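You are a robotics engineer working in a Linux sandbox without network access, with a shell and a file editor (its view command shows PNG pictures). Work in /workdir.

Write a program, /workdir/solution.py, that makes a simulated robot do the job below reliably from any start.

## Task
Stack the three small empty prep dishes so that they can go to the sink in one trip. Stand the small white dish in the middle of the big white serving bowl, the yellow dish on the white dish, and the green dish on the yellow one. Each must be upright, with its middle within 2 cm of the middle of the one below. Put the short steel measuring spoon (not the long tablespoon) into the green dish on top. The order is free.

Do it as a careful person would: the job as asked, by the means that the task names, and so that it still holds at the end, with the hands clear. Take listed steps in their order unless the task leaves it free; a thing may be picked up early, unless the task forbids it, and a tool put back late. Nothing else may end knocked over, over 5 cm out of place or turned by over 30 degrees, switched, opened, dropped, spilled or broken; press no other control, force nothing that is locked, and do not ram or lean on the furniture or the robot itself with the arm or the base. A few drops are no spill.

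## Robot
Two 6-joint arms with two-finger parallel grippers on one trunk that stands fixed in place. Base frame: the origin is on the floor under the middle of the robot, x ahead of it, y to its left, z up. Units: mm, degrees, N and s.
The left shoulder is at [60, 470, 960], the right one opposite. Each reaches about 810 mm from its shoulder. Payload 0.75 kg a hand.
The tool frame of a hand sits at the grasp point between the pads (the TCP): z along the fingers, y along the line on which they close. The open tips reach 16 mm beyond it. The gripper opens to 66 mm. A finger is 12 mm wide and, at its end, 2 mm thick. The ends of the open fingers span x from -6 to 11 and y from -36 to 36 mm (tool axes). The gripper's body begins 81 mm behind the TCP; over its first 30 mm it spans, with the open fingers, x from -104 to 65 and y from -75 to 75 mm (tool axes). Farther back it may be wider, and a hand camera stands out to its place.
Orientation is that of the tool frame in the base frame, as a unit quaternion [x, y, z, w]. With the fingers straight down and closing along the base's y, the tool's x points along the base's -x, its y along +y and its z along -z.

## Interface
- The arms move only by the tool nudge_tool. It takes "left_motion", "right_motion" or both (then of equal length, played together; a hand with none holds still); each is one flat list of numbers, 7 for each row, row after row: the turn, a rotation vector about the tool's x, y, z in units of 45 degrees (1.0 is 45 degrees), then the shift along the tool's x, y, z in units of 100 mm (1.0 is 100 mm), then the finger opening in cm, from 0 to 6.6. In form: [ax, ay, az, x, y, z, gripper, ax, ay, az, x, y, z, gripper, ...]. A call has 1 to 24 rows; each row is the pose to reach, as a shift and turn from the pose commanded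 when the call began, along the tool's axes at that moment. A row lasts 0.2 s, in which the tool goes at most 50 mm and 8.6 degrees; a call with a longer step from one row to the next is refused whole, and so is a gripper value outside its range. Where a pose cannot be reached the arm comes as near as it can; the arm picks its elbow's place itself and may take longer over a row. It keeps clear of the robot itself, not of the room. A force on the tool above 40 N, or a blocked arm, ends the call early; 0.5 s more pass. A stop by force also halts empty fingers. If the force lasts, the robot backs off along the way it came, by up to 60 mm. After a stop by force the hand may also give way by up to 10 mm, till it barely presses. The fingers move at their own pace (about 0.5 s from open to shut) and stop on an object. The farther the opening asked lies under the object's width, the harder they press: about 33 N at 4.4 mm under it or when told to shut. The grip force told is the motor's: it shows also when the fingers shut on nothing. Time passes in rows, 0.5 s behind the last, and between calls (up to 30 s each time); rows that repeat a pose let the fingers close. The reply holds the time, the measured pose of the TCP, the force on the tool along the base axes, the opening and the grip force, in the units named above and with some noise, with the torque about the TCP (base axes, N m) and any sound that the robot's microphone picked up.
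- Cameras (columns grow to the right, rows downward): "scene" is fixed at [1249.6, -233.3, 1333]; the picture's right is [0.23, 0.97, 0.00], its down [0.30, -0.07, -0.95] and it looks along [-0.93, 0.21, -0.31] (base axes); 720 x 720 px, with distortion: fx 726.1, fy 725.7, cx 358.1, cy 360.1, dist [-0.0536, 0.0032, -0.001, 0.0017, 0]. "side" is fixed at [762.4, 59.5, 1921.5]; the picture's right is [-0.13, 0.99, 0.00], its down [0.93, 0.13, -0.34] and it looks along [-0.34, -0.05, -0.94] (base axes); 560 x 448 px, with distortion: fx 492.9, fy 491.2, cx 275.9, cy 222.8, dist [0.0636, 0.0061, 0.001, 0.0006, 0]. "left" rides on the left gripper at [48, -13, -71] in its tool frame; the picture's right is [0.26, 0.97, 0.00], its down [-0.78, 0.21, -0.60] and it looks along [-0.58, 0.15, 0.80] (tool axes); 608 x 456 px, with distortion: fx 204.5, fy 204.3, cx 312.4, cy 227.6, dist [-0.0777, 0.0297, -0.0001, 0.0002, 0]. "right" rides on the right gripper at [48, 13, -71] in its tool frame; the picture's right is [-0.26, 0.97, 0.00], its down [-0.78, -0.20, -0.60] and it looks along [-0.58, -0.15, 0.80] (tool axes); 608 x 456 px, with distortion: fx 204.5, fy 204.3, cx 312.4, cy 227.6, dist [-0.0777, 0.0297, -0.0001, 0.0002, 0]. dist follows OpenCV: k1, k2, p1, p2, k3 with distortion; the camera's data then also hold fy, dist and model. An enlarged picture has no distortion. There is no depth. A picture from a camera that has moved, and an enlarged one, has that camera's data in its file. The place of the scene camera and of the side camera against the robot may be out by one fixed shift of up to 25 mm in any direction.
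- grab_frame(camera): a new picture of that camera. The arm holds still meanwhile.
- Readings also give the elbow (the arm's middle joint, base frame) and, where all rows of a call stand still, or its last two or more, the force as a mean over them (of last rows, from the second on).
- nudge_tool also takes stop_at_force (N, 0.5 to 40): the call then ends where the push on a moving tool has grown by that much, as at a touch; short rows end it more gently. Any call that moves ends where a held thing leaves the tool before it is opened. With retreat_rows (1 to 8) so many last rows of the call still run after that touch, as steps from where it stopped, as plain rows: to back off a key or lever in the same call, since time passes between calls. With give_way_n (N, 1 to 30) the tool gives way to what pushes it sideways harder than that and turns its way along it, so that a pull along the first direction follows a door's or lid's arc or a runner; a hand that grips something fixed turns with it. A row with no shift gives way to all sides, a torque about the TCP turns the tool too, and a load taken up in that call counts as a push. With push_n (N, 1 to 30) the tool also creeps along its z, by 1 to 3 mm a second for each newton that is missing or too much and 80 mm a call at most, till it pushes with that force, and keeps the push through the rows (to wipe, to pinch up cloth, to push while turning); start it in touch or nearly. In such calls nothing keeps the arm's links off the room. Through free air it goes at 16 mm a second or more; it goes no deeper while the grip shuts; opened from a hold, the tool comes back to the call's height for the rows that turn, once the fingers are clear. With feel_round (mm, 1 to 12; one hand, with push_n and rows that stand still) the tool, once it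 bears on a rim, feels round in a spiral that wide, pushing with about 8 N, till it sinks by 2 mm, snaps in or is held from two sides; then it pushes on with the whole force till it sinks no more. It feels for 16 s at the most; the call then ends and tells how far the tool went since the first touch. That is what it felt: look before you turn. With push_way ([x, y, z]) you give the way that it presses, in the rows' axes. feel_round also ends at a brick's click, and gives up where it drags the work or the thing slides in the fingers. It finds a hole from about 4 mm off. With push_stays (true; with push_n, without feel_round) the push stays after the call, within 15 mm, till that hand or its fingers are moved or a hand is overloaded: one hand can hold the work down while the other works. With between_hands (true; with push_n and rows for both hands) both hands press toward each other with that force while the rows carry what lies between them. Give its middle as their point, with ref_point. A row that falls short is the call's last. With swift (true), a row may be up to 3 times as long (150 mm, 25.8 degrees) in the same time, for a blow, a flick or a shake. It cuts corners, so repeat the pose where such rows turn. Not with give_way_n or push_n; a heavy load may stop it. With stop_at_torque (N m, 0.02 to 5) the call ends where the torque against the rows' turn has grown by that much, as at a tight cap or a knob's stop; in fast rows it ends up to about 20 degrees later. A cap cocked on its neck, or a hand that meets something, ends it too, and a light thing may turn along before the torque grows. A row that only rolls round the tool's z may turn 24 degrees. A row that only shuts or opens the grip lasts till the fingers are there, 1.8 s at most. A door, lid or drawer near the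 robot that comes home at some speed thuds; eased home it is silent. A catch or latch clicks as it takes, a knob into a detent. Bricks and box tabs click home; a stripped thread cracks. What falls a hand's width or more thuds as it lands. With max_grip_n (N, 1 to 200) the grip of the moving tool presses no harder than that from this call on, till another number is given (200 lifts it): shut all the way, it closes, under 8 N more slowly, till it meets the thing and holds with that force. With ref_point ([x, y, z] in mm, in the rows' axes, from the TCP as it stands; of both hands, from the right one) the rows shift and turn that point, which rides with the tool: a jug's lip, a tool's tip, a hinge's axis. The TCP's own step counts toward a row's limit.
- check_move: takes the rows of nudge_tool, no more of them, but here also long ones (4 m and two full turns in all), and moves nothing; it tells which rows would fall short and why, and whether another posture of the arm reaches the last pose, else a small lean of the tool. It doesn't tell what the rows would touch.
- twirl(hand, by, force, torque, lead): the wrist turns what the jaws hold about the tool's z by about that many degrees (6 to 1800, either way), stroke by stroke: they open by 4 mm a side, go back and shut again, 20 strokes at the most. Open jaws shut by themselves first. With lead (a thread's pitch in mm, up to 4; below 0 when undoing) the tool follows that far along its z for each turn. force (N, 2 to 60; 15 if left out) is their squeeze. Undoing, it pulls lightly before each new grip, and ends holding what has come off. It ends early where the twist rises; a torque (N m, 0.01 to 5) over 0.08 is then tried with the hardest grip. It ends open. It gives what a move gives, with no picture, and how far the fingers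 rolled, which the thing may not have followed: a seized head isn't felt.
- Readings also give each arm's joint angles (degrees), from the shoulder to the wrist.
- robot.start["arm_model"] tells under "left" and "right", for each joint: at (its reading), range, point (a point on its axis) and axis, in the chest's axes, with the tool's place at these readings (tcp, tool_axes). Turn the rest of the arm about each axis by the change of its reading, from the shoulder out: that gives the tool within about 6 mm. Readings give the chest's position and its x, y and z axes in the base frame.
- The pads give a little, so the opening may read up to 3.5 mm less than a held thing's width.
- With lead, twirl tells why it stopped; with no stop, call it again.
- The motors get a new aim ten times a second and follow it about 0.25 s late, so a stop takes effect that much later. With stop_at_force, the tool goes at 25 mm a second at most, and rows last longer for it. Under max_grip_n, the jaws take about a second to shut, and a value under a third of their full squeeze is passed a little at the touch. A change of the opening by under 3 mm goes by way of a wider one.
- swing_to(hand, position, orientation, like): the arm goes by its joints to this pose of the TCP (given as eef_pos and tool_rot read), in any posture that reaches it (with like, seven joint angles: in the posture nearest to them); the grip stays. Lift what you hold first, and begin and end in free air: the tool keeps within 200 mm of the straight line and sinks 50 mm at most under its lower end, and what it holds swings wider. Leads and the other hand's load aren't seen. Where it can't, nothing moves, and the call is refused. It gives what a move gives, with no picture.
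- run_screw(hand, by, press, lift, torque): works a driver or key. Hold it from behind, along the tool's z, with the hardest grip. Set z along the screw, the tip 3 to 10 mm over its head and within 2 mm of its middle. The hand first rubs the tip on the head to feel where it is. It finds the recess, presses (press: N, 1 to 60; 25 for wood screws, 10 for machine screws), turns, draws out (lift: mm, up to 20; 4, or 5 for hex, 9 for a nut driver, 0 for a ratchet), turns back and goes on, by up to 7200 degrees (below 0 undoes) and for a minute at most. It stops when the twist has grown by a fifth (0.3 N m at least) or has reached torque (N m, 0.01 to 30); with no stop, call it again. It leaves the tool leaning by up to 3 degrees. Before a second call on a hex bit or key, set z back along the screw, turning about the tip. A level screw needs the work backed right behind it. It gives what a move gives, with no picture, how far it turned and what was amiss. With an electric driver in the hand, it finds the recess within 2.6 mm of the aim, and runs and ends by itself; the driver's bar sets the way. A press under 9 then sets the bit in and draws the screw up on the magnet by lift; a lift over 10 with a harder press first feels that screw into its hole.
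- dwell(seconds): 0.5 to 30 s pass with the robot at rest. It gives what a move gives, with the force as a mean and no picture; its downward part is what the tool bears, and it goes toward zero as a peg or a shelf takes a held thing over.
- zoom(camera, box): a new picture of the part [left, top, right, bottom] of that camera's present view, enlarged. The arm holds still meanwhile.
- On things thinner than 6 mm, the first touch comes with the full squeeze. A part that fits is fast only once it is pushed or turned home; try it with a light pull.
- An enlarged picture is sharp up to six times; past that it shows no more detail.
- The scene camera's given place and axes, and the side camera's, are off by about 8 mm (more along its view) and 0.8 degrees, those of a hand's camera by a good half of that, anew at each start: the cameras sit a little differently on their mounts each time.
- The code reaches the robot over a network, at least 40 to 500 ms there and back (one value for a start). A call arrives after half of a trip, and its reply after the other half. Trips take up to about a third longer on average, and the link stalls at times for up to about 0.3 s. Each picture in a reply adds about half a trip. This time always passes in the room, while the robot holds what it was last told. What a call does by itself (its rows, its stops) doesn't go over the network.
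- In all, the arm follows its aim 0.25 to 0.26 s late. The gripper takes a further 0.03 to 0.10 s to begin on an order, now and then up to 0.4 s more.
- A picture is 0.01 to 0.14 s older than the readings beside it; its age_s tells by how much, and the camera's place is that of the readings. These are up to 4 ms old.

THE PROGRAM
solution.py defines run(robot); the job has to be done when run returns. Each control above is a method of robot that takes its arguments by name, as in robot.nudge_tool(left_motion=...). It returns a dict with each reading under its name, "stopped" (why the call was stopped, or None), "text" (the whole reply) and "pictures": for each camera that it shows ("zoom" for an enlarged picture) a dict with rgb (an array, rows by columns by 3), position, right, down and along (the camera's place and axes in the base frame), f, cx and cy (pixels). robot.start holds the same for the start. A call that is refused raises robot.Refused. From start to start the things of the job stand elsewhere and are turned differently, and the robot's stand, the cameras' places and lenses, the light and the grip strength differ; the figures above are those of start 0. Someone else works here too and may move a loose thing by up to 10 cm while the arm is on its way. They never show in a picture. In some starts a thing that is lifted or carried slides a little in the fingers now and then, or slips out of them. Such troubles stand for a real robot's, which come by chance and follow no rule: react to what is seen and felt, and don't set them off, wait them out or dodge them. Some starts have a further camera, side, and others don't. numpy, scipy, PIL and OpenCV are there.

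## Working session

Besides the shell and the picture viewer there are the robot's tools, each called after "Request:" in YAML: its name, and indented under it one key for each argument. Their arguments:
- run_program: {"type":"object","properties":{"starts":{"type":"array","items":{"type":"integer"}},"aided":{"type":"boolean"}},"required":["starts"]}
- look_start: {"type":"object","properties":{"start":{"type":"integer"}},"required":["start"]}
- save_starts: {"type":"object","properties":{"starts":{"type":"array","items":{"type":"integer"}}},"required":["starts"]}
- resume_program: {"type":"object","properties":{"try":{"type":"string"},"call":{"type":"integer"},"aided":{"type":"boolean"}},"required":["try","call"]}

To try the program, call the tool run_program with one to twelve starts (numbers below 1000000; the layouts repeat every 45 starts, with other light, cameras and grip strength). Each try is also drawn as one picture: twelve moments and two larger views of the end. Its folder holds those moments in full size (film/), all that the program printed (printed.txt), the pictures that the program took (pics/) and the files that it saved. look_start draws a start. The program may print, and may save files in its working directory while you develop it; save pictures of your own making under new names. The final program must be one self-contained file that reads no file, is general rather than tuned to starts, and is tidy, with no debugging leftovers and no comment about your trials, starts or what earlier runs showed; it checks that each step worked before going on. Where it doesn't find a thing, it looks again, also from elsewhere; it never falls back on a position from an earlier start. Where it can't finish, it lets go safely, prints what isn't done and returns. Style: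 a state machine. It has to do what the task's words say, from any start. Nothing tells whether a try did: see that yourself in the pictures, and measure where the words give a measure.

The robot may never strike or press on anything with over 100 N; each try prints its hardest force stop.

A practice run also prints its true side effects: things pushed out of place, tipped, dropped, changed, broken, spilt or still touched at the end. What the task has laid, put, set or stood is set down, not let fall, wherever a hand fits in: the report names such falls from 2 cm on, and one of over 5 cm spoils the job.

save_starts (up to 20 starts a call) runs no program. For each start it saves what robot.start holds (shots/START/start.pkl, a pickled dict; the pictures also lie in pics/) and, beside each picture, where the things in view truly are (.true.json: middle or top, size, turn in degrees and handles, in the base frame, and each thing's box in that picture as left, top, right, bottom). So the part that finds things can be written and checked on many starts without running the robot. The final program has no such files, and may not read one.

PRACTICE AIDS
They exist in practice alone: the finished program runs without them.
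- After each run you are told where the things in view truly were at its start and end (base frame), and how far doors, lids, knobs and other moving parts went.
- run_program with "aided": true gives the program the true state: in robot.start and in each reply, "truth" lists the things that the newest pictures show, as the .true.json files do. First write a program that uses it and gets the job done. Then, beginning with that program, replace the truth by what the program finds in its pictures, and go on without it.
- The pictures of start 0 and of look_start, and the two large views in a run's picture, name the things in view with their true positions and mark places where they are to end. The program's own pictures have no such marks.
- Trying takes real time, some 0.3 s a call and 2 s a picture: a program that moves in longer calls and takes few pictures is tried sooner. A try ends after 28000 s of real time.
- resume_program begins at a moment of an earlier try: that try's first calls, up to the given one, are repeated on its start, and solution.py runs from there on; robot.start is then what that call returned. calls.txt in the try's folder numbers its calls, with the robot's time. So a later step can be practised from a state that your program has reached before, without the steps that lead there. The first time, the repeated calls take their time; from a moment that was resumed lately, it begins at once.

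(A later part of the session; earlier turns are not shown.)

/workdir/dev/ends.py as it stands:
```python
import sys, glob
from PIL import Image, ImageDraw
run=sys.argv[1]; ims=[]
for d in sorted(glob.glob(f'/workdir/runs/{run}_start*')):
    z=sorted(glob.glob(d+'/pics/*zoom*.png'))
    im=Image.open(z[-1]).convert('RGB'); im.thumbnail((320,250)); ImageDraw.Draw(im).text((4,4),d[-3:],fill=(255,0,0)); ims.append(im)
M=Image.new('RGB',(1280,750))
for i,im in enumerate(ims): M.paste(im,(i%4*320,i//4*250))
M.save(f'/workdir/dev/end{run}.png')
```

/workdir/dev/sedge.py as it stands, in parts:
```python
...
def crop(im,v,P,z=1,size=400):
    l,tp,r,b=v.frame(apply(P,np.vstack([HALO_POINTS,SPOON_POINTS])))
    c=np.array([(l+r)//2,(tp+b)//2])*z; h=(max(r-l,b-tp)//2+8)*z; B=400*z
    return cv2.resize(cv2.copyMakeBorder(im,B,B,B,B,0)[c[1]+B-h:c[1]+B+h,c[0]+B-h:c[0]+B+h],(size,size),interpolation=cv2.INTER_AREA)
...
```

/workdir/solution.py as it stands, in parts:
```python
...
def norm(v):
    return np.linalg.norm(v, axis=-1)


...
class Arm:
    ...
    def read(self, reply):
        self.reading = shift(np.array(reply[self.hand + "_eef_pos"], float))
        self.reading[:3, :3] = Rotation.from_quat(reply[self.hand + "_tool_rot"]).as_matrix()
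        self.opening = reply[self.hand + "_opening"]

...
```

View /workdir/dev/tmp.png

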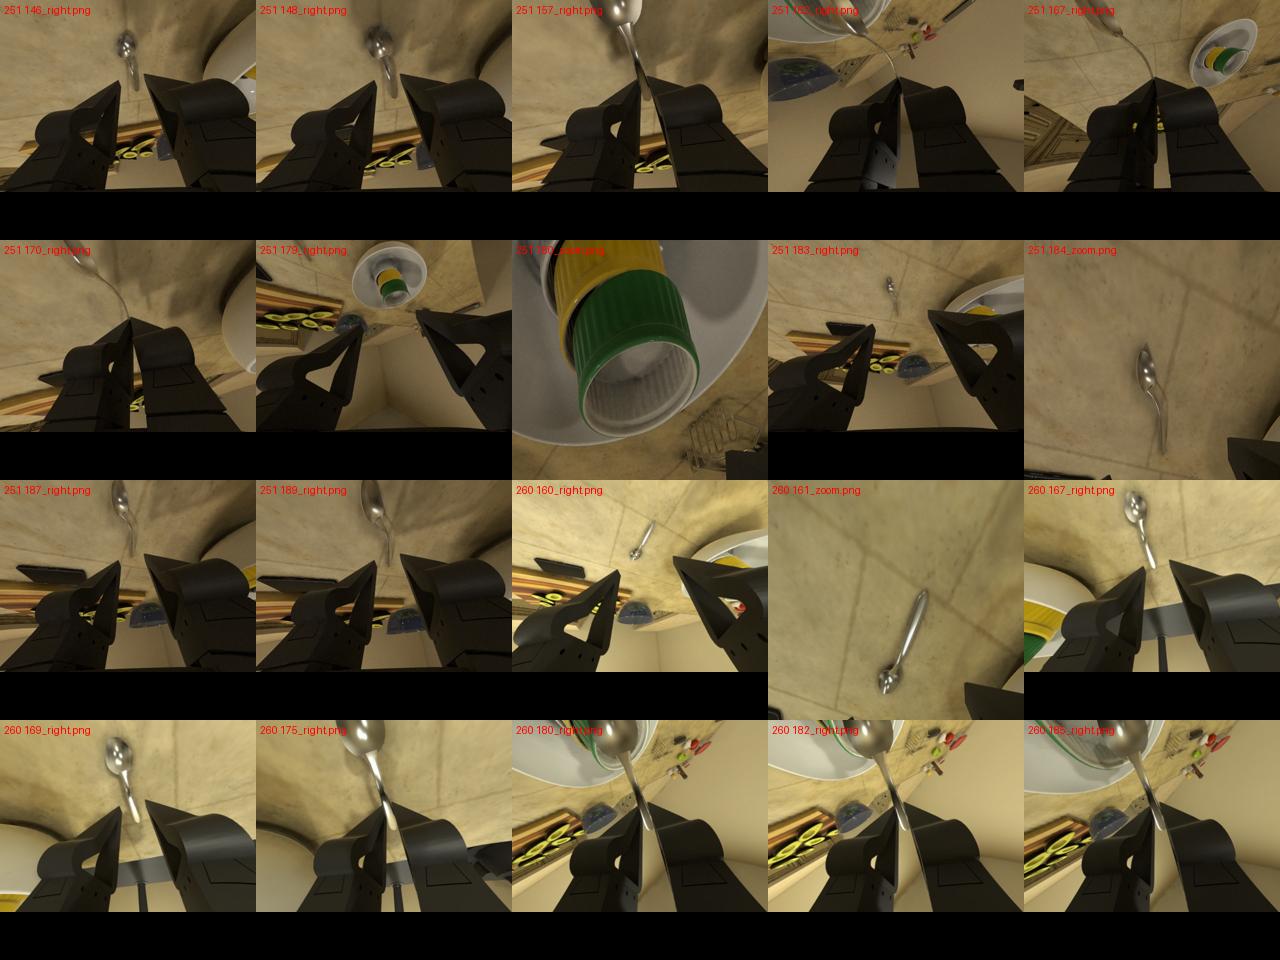

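Request:
run_program:
  starts: [263,264,265,266,267,268,269,270,271,272,273,274]
  aided: false

```text
start 263: the program ran to its end; ended at 253 s after 134 calls; force stops 0; side effects: none; picture: runs/034_start263/film.png
truly, at the start (base frame, mm): dish of diced onion middle [417.0, 328.0, 933.0], turned 1.0 degrees; serving bowl top [356.0, 82.0, 918.0], turned -178.0 degrees; dish of chopped cilantro middle [544.0, 226.0, 933.0], turned 91.0 degrees; dish of lime juice middle [511.0, -212.0, 933.0], turned -160.0 degrees; steel measuring spoon middle [435.0, -333.0, 919.0], turned 177.0 degrees; serving bowl middle [356.0, 82.0, 960.0], turned -178.0 degrees; potato masher middle [560.0, 447.0, 940.0], turned -90.0 degrees
truly, at the end (base frame, mm): dish of diced onion middle [358.0, 81.0, 941.0], turned -30.0 degrees; serving bowl top [356.0, 82.0, 918.0], turned -178.0 degrees; dish of chopped cilantro middle [354.0, 85.0, 987.0], turned 65.0 degrees; dish of lime juice middle [350.0, 90.0, 1033.0], turned -153.0 degrees; steel measuring spoon middle [370.0, 109.0, 1046.0], turned -148.0 degrees; potato masher middle [560.0, 447.0, 940.0], turned -90.0 degrees
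The dishes are stacked and the spoon is in the green one.

start 264: the program ran to its end; ended at 258 s after 132 calls; force stops 0; side effects: none; picture: runs/034_start264/film.png
truly, at the start (base frame, mm): dish of diced onion middle [319.0, 310.0, 933.0], turned -123.0 degrees; serving bowl top [410.0, 51.0, 918.0], turned -90.0 degrees; dish of chopped cilantro middle [626.0, 264.0, 933.0], turned -111.0 degrees; dish of lime juice middle [514.0, -183.0, 933.0], turned 173.0 degrees; steel measuring spoon middle [340.0, -266.0, 919.0], turned 34.0 degrees; serving bowl middle [410.0, 51.0, 960.0], turned -90.0 degrees
truly, at the end (base frame, mm): dish of diced onion middle [409.0, 51.0, 941.0], turned -146.0 degrees; serving bowl top [410.0, 51.0, 918.0], turned -90.0 degrees; dish of chopped cilantro middle [403.0, 59.0, 987.0], turned -125.0 degrees; dish of lime juice middle [398.0, 63.0, 1033.0], turned 178.0 degrees; steel measuring spoon middle [416.0, 84.0, 1047.0], turned -130.0 degrees; potato masher middle [560.0, 471.0, 940.0], turned -90.0 degrees
truly, parts that move: third worktop cupboard drawer slides from 0 (shut) to 340 (open) mm: 0 at the start, 0 to 0 on the way, 0 at the end; fourth worktop cupboard drawer slides from 0 (shut) to 340 (open) mm: 0 at the start, 0 to 0 on the way, 0 at the end
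The dishes are stacked and the spoon is in the green one.

start 265: the program ran to its end; ended at 420 s after 203 calls; force stops 0; side effects: none; picture: runs/034_start265/film.png
truly, at the start (base frame, mm): dish of diced onion middle [481.0, 272.0, 933.0], turned -2.0 degrees; serving bowl top [535.0, 16.0, 918.0], turned 4.0 degrees; dish of chopped cilantro middle [607.0, 228.0, 933.0], turned 149.0 degrees; dish of lime juice middle [691.0, -187.0, 933.0], turned 70.0 degrees; steel measuring spoon middle [464.0, -230.0, 919.0], turned -149.0 degrees; serving bowl middle [535.0, 16.0, 960.0], turned 4.0 degrees
truly, at the end (base frame, mm): dish of diced onion middle [535.0, 16.0, 941.0], turned -15.0 degrees; serving bowl top [535.0, 16.0, 918.0], turned 4.0 degrees; dish of chopped cilantro middle [528.0, 23.0, 987.0], turned 145.0 degrees; dish of lime juice middle [523.0, 26.0, 1033.0], turned 81.0 degrees; steel measuring spoon middle [525.0, 58.0, 1047.0], turned -114.0 degrees
truly, parts that move: second worktop cupboard drawer slides from 0 (shut) to 340 (open) mm: 0 at the start, 0 to 0 on the way, 0 at the end; third worktop cupboard drawer slides from 0 (shut) to 340 (open) mm: 0 at the start, 0 to 0 on the way, 0 at the end
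CARRY: stopped in row 9 (left hand): the held thing left the tool; the commanded pose is now the measured one
The dishes are stacked and the spoon is in the green one.

start 266: the program ran to its end; ended at 269 s after 135 calls; force stops 0; side effects: none; picture: runs/034_start266/film.png
truly, at the start (base frame, mm): dish of diced onion middle [409.0, 322.0, 933.0], turned 102.0 degrees; serving bowl top [410.0, -32.0, 918.0], turned -90.0 degrees; dish of chopped cilantro middle [602.0, 180.0, 933.0], turned 173.0 degrees; dish of lime juice middle [497.0, -254.0, 933.0], turned 46.0 degrees; steel measuring spoon middle [381.0, -245.0, 919.0], turned 85.0 degrees; serving bowl middle [410.0, -32.0, 960.0], turned -90.0 degrees; potato masher middle [560.0, 388.0, 940.0], turned -90.0 degrees
truly, at the end (base frame, mm): dish of diced onion middle [413.0, -35.0, 941.0], turned 59.0 degrees; serving bowl top [410.0, -32.0, 918.0], turned -90.0 degrees; dish of chopped cilantro middle [410.0, -29.0, 987.0], turned 166.0 degrees; dish of lime juice middle [407.0, -21.0, 1033.0], turned 66.0 degrees; steel measuring spoon middle [436.0, -15.0, 1047.0], turned -163.0 degrees; potato masher middle [560.0, 388.0, 940.0], turned -90.0 degrees
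The dishes are stacked and the spoon is in the green one.

start 267: the program ran to its end; ended at 360 s after 161 calls; force stops 0; side effects: none; picture: runs/034_start267/film.png
truly, at the start (base frame, mm): dish of diced onion middle [442.0, 239.0, 933.0], turned 100.0 degrees; serving bowl top [410.0, -42.0, 918.0], turned -90.0 degrees; dish of chopped cilantro middle [568.0, 172.0, 933.0], turned -116.0 degrees; dish of lime juice middle [652.0, -178.0, 933.0], turned 65.0 degrees; steel measuring spoon middle [472.0, -291.0, 919.0], turned 72.0 degrees; serving bowl middle [410.0, -42.0, 960.0], turned -90.0 degrees
truly, at the end (base frame, mm): dish of diced onion middle [412.0, -43.0, 941.0], turned 87.0 degrees; serving bowl top [410.0, -42.0, 918.0], turned -90.0 degrees; dish of chopped cilantro middle [406.0, -37.0, 987.0], turned -140.0 degrees; dish of lime juice middle [401.0, -33.0, 1033.0], turned 73.0 degrees; steel measuring spoon middle [434.0, -19.0, 1047.0], turned -151.0 degrees; potato masher middle [560.0, 378.0, 940.0], turned -90.0 degrees
CARRY: stopped in row 8 (right hand): the held thing left the tool; the commanded pose is now the measured one
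The dishes are stacked and the spoon is in the green one.

start 268: the program ran to its end; ended at 267 s after 132 calls; force stops 0; side effects: none; picture: runs/034_start268/film.png
truly, at the start (base frame, mm): dish of diced onion middle [453.0, 335.0, 933.0], turned -68.0 degrees; serving bowl top [434.0, 11.0, 918.0], turned 9.0 degrees; dish of chopped cilantro middle [588.0, 236.0, 933.0], turned -78.0 degrees; dish of lime juice middle [683.0, -193.0, 933.0], turned 118.0 degrees; steel measuring spoon middle [438.0, -287.0, 919.0], turned -65.0 degrees; serving bowl middle [434.0, 11.0, 960.0], turned 9.0 degrees
truly, at the end (base frame, mm): dish of diced onion middle [430.0, 10.0, 941.0], turned -117.0 degrees; serving bowl top [434.0, 11.0, 918.0], turned 9.0 degrees; dish of chopped cilantro middle [425.0, 15.0, 987.0], turned -131.0 degrees; dish of lime juice middle [421.0, 22.0, 1033.0], turned 151.0 degrees; steel measuring spoon middle [446.0, 31.0, 1046.0], turned -149.0 degrees
truly, parts that move: second worktop cupboard drawer slides from 0 (shut) to 340 (open) mm: 0 at the start, 0 to 0 on the way, 0 at the end; third worktop cupboard drawer slides from 0 (shut) to 340 (open) mm: 0 at the start, 0 to 0 on the way, 0 at the end
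The dishes are stacked and the spoon is in the green one.

start 269: the program ran to its end; ended at 254 s after 127 calls; force stops 0; side effects: none; picture: runs/034_start269/film.png
truly, at the start (base frame, mm): dish of diced onion middle [345.0, 244.0, 933.0], turned 27.0 degrees; serving bowl top [472.0, 0.0, 918.0], turned -90.0 degrees; dish of chopped cilantro middle [619.0, 219.0, 933.0], turned -81.0 degrees; dish of lime juice middle [514.0, -193.0, 933.0], turned 100.0 degrees; steel measuring spoon middle [342.0, -206.0, 919.0], turned -94.0 degrees; serving bowl middle [472.0, 0.0, 960.0], turned -90.0 degrees
truly, at the end (base frame, mm): dish of diced onion middle [475.0, 2.0, 941.0], turned 23.0 degrees; serving bowl top [472.0, 0.0, 918.0], turned -90.0 degrees; dish of chopped cilantro middle [470.0, 6.0, 987.0], turned -144.0 degrees; dish of lime juice middle [464.0, 10.0, 1033.0], turned 136.0 degrees; steel measuring spoon middle [481.0, 31.0, 1047.0], turned -127.0 degrees
The dishes are stacked and the spoon is in the green one.

start 270: the program ran to its end; ended at 241 s after 126 calls; force stops 0; side effects: none; picture: runs/034_start270/film.png
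truly, at the start (base frame, mm): dish of diced onion middle [354.0, 303.0, 933.0], turned 103.0 degrees; serving bowl top [460.0, -18.0, 918.0], turned -90.0 degrees; dish of chopped cilantro middle [704.0, 138.0, 933.0], turned -153.0 degrees; dish of lime juice middle [592.0, -230.0, 933.0], turned -88.0 degrees; steel measuring spoon middle [504.0, -345.0, 919.0], turned 178.0 degrees; serving bowl middle [460.0, -18.0, 960.0], turned -90.0 degrees
truly, at the end (base frame, mm): dish of diced onion middle [459.0, -21.0, 941.0], turned 114.0 degrees; serving bowl top [460.0, -18.0, 918.0], turned -90.0 degrees; dish of chopped cilantro middle [455.0, -16.0, 987.0], turned 149.0 degrees; dish of lime juice middle [450.0, -12.0, 1033.0], turned -50.0 degrees; steel measuring spoon middle [477.0, -4.0, 1046.0], turned -151.0 degrees
truly, parts that move: third worktop cupboard drawer slides from 0 (shut) to 340 (open) mm: 0 at the start, 0 to 0 on the way, 0 at the end; second worktop cupboard drawer slides from 0 (shut) to 340 (open) mm: 0 at the start, 0 to 0 on the way, 0 at the end; fourth worktop cupboard drawer slides from 0 (shut) to 340 (open) mm: 0 at the start, 0 to 0 on the way, 0 at the end
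The dishes are stacked and the spoon is in the green one.

start 271: the program ran to its end; ended at 263 s after 125 calls; force stops 0; side effects: none; picture: runs/034_start271/film.png
truly, at the start (base frame, mm): dish of diced onion middle [313.0, 249.0, 933.0], turned 34.0 degrees; serving bowl top [454.0, -13.0, 918.0], turned 71.0 degrees; dish of chopped cilantro middle [445.0, 227.0, 933.0], turned 98.0 degrees; dish of lime juice middle [501.0, -251.0, 933.0], turned -83.0 degrees; steel measuring spoon middle [324.0, -299.0, 919.0], turned 180.0 degrees; serving bowl middle [454.0, -13.0, 960.0], turned 71.0 degrees; potato masher middle [560.0, 360.0, 940.0], turned -90.0 degrees
truly, at the end (base frame, mm): dish of diced onion middle [449.0, -15.0, 941.0], turned 2.0 degrees; serving bowl top [454.0, -13.0, 918.0], turned 71.0 degrees; dish of chopped cilantro middle [445.0, -9.0, 987.0], turned 64.0 degrees; dish of lime juice middle [442.0, -4.0, 1033.0], turned -65.0 degrees; steel measuring spoon middle [468.0, 4.0, 1046.0], turned -149.0 degrees; potato masher middle [560.0, 360.0, 940.0], turned -90.0 degrees
truly, parts that move: second worktop cupboard drawer slides from 0 (shut) to 340 (open) mm: 0 at the start, 0 to 0 on the way, 0 at the end; third worktop cupboard drawer slides from 0 (shut) to 340 (open) mm: 0 at the start, 0 to 0 on the way, 0 at the end
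The dishes are stacked and the spoon is in the green one.

start 272: the program ran to its end; ended at 288 s after 135 calls; force stops 0; side effects: none; picture: runs/034_start272/film.png
truly, at the start (base frame, mm): dish of diced onion middle [512.0, 350.0, 933.0], turned -8.0 degrees; serving bowl top [440.0, 55.0, 918.0], turned 71.0 degrees; dish of chopped cilantro middle [657.0, 258.0, 933.0], turned 179.0 degrees; dish of lime juice middle [664.0, -134.0, 933.0], turned 95.0 degrees; steel measuring spoon middle [520.0, -253.0, 919.0], turned 170.0 degrees; serving bowl middle [440.0, 55.0, 960.0], turned 71.0 degrees
truly, at the end (base frame, mm): dish of diced onion middle [441.0, 53.0, 941.0], turned -73.0 degrees; serving bowl top [440.0, 55.0, 918.0], turned 71.0 degrees; dish of chopped cilantro middle [435.0, 59.0, 987.0], turned 141.0 degrees; dish of lime juice middle [428.0, 64.0, 1033.0], turned 89.0 degrees; steel measuring spoon middle [454.0, 81.0, 1047.0], turned -169.0 degrees
The dishes are stacked and the spoon is in the green one.

start 273: the program ran to its end; ended at 247 s after 135 calls; force stops 0; side effects: none; picture: runs/034_start273/film.png
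truly, at the start (base frame, mm): dish of diced onion middle [363.0, 265.0, 933.0], turned 37.0 degrees; serving bowl top [408.0, 45.0, 918.0], turned -2.0 degrees; dish of chopped cilantro middle [573.0, 262.0, 933.0], turned 33.0 degrees; dish of lime juice middle [634.0, -167.0, 933.0], turned -174.0 degrees; steel measuring spoon middle [434.0, -254.0, 919.0], turned 153.0 degrees; serving bowl middle [408.0, 45.0, 960.0], turned -2.0 degrees
truly, at the end (base frame, mm): dish of diced onion middle [407.0, 43.0, 941.0], turned 27.0 degrees; serving bowl top [408.0, 45.0, 918.0], turned -2.0 degrees; dish of chopped cilantro middle [401.0, 47.0, 987.0], turned -9.0 degrees; dish of lime juice middle [397.0, 54.0, 1033.0], turned -137.0 degrees; steel measuring spoon middle [427.0, 60.0, 1047.0], turned -157.0 degrees
truly, parts that move: second worktop cupboard drawer slides from 0 (shut) to 340 (open) mm: 0 at the start, 0 to 0 on the way, 0 at the end; third worktop cupboard drawer slides from 0 (shut) to 340 (open) mm: 0 at the start, 0 to 0 on the way, 0 at the end
The dishes are stacked and the spoon is in the green one.

start 274: the program ran to its end; ended at 227 s after 125 calls; force stops 0; side effects: none; picture: runs/034_start274/film.png
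truly, at the start (base frame, mm): dish of diced onion middle [386.0, 323.0, 933.0], turned -9.0 degrees; serving bowl top [410.0, 54.0, 918.0], turned -90.0 degrees; dish of chopped cilantro middle [650.0, 265.0, 933.0], turned -135.0 degrees; dish of lime juice middle [487.0, -160.0, 933.0], turned -78.0 degrees; steel measuring spoon middle [314.0, -230.0, 919.0], turned 158.0 degrees; serving bowl middle [410.0, 54.0, 960.0], turned -90.0 degrees; potato masher middle [560.0, 474.0, 940.0], turned -90.0 degrees
truly, at the end (base frame, mm): dish of diced onion middle [407.0, 56.0, 941.0], turned -37.0 degrees; serving bowl top [410.0, 54.0, 918.0], turned -90.0 degrees; dish of chopped cilantro middle [402.0, 62.0, 987.0], turned -145.0 degrees; dish of lime juice middle [397.0, 67.0, 1033.0], turned -83.0 degrees; steel measuring spoon middle [418.0, 82.0, 1046.0], turned -152.0 degrees; potato masher middle [560.0, 474.0, 940.0], turned -90.0 degrees
truly, parts that move: fourth worktop cupboard drawer slides from 0 (shut) to 340 (open) mm: 0 at the start, 0 to 0 on the way, 0 at the end
The dishes are stacked and the spoon is in the green one.
```

```bash
cd /workdir && cmp solution.py dev/solution_030.py && python dev/ends.py 034; python - <<'E'
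import numpy as np
R={263:[(356,82),(356,82),(358,81),(354,85),(350,90),(370,109)],
264:[(410,51),(410,51),(409,51),(403,59),(398,63),(416,84)],
265:[(535,16),(535,16),(535,16),(528,23),(523,26),(525,58)],
266:[(410,-32),(410,-32),(413,-35),(410,-29),(407,-21),(436,-15)],
267:[(410,-42),(410,-42),(412,-43),(406,-37),(401,-33),(434,-19)],
268:[(434,11),(434,11),(430,10),(425,15),(421,22),(446,31)],
269:[(472,0),(472,0),(475,2),(470,6),(464,10),(481,31)],
270:[(460,-18),(460,-18),(459,-21),(455,-16),(450,-12),(477,-4)],
271:[(454,-13),(454,-13),(449,-15),(445,-9),(442,-4),(468,4)],
272:[(440,55),(440,55),(441,53),(435,59),(428,64),(454,81)],
273:[(408,45),(408,45),(407,43),(401,47),(397,54),(427,60)],
274:[(410,54),(410,54),(407,56),(402,62),(397,67),(418,82)]}
for k,v in R.items():
    p=[np.array(x,float) for x in v]
    print(k,'bowl moved %.0f'%np.linalg.norm(p[1]-p[0]),'offsets',[round(float(np.linalg.norm(p[i+1]-p[i])),1) for i in (1,2,3,4)])
E
grep -l "left the tool" runs/03[04]_start*/printed.txt; for d in runs/03[04]_start*; do cmp -s $d/solution.py solution.py || echo differs $d; done; grep -n -i "truth\|open(\|pickle\|trial\|debug\|start [0-9]" solution.py
```

```text
263 bowl moved 0 offsets [2.2, 5.7, 6.4, 27.6]
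264 bowl moved 0 offsets [1.0, 10.0, 6.4, 27.7]
265 bowl moved 0 offsets [0.0, 9.9, 5.8, 32.1]
266 bowl moved 0 offsets [4.2, 6.7, 8.5, 29.6]
267 bowl moved 0 offsets [2.2, 8.5, 6.4, 35.8]
268 bowl moved 0 offsets [4.1, 7.1, 8.1, 26.6]
269 bowl moved 0 offsets [3.6, 6.4, 7.2, 27.0]
270 bowl moved 0 offsets [3.2, 6.4, 6.4, 28.2]
271 bowl moved 0 offsets [5.4, 7.2, 5.8, 27.2]
272 bowl moved 0 offsets [2.2, 8.5, 8.6, 31.1]
273 bowl moved 0 offsets [2.2, 7.2, 8.1, 30.6]
274 bowl moved 0 offsets [3.6, 7.8, 7.1, 25.8]
runs/030_start254/printed.txt
runs/030_start260/printed.txt
runs/034_start265/printed.txt
runs/034_start267/printed.txt
```

View /workdir/dev/end034.png

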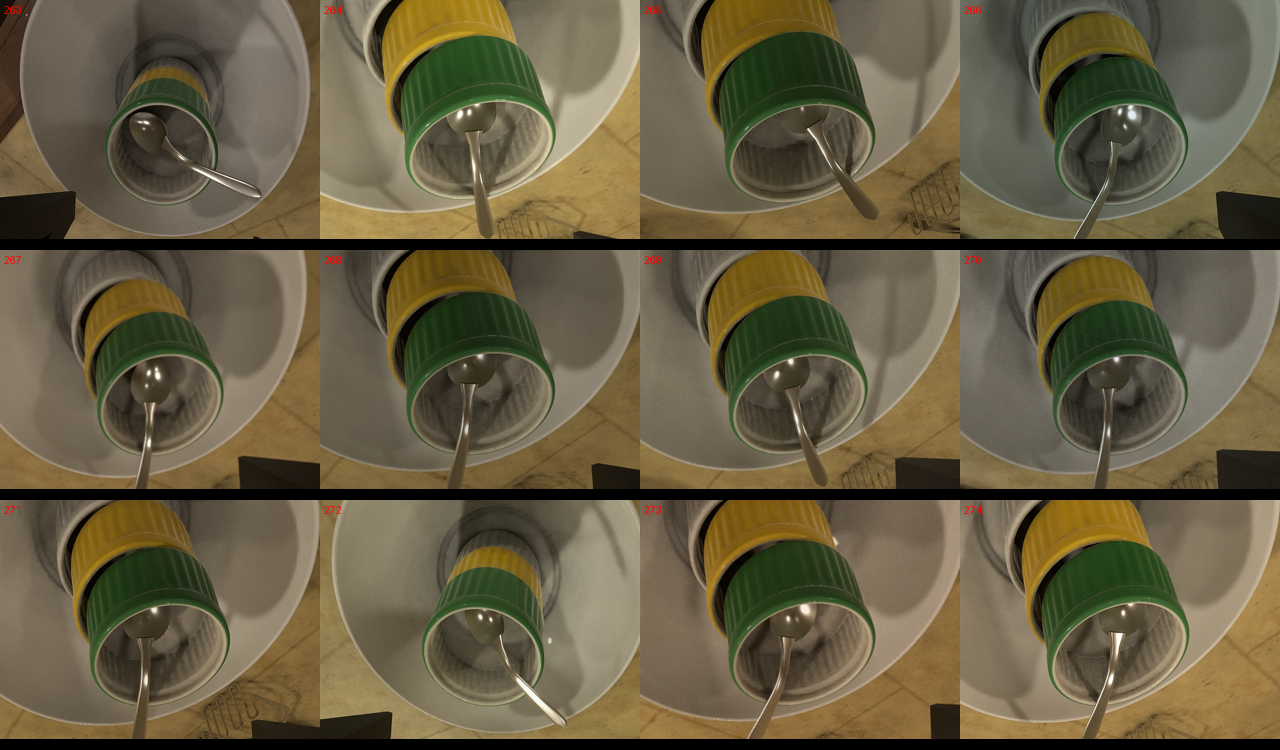

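View /workdir/runs/034_start265/film.png

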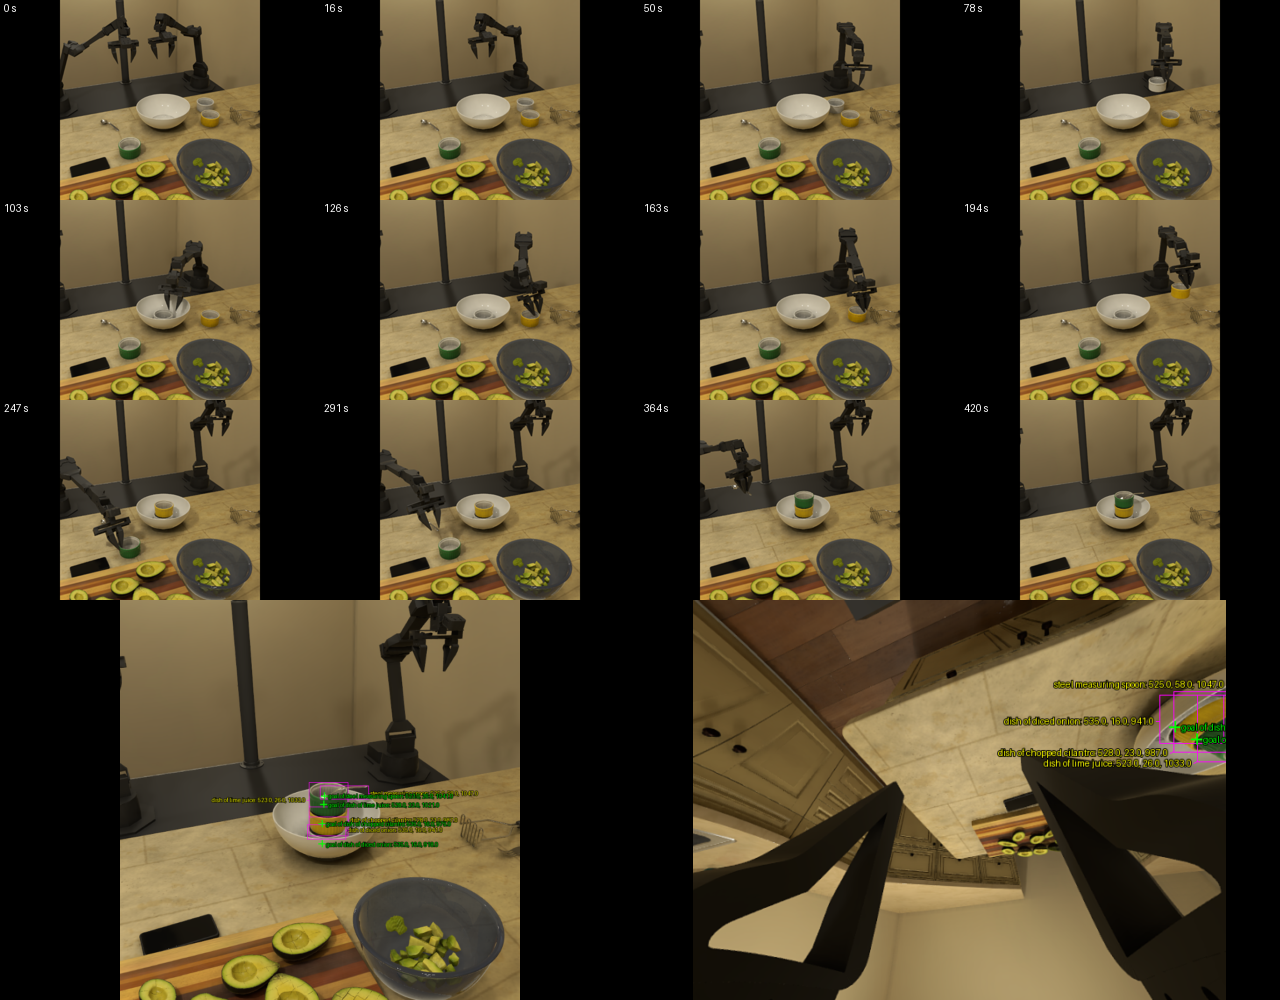

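```bash
cd /workdir && python - <<'E'
import glob
from PIL import Image, ImageDraw
d='runs/034_start265'
calls=[l.split() for l in open(d+'/calls.txt') if l[0].isdigit()]
shots=[(int(c[0]),float(c[1])) for c in calls if c[3] in('grab_frame','zoom')]
fs=[f for f in sorted(glob.glob(d+'/pics/*.png')) if '/000_' not in f]
print(len(shots),len(fs))
sel=[(f,s) for f,s in zip(fs,shots) if 25<s[1]<80 or 228<s[1]<325]
M=Image.new('RGB',(1280,160*((len(sel)+5)//6)))
for k,(f,s) in enumerate(sel):
    im=Image.open(f).convert('RGB').resize((213,160)); ImageDraw.Draw(im).text((4,4),'%d %.0fs'%s,fill=(255,0,0)); M.paste(im,(k%6*213,k//6*160))
M.save('dev/tmp.png')
M=Image.new('RGB',(1280,3*214))
for r,s in enumerate(('030_start254','030_start260','034_start267')):
    im=Image.open(f'runs/{s}/film.png').convert('RGB')
    for k in range(12):
        t=im.crop((k%4*320+60,k//4*200,k%4*320+260,k//4*200+200)); M.paste(t.resize((106,106)) if 0 else t.crop((20,40,190,200)).resize((213,107*2)).resize((213,107)),(k%6*213,r*214+k//6*107))
M.save('dev/tmp2.png')
E
```

```text
68 68
```

View /workdir/dev/tmp.png

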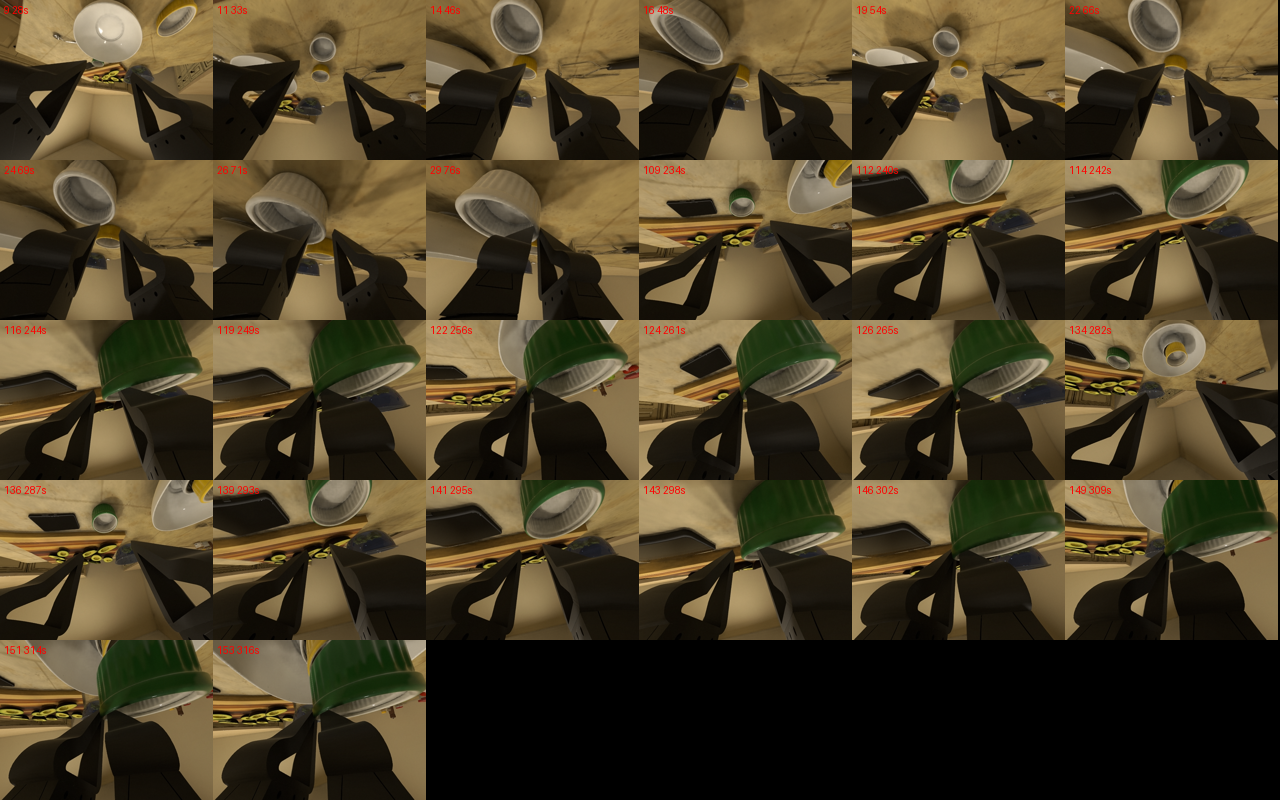

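View /workdir/dev/tmp2.png

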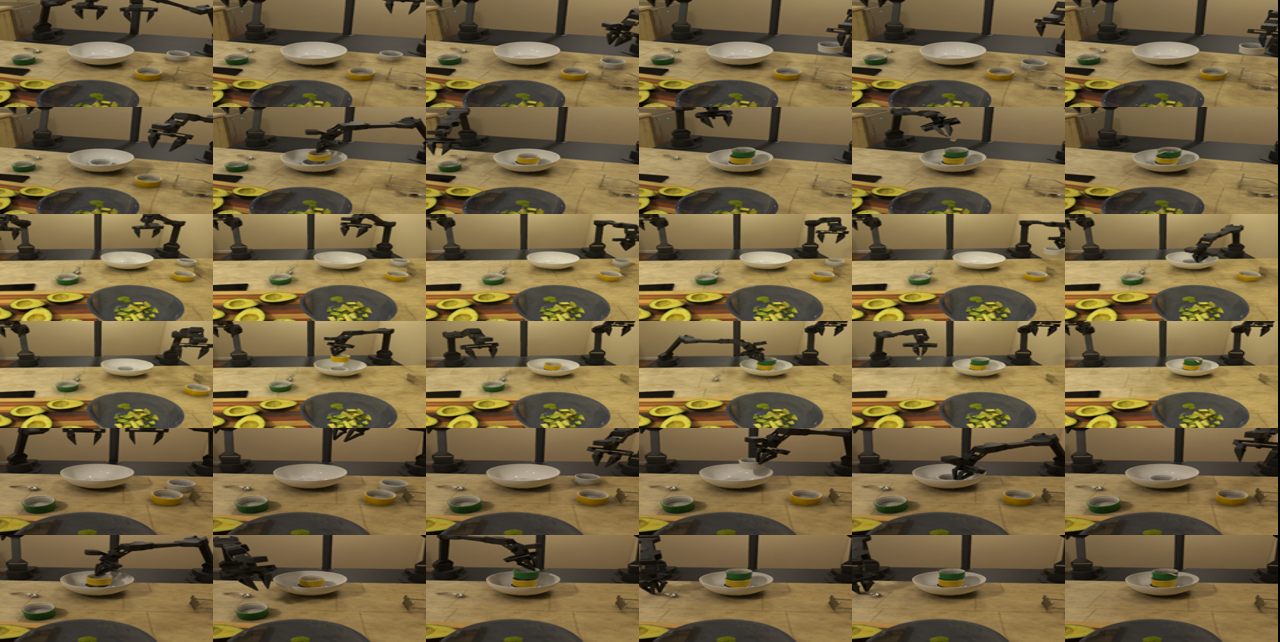

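```bash
cd /workdir && cmp solution.py dev/solution_030.py && echo "same as tested build" && python -c "import ast;t=ast.parse(open('solution.py').read());print('run defined:',any(getattr(n,'name','')=='run' for n in t.body))" && wc -l solution.py && grep -nE "\bopen\(|pickle|np\.load|imread|imwrite|\"truth\"|'truth'" solution.py || echo "no file access / truth use"
```

```text
same as tested build
run defined: True
1738 solution.py
no file access / truth use
```

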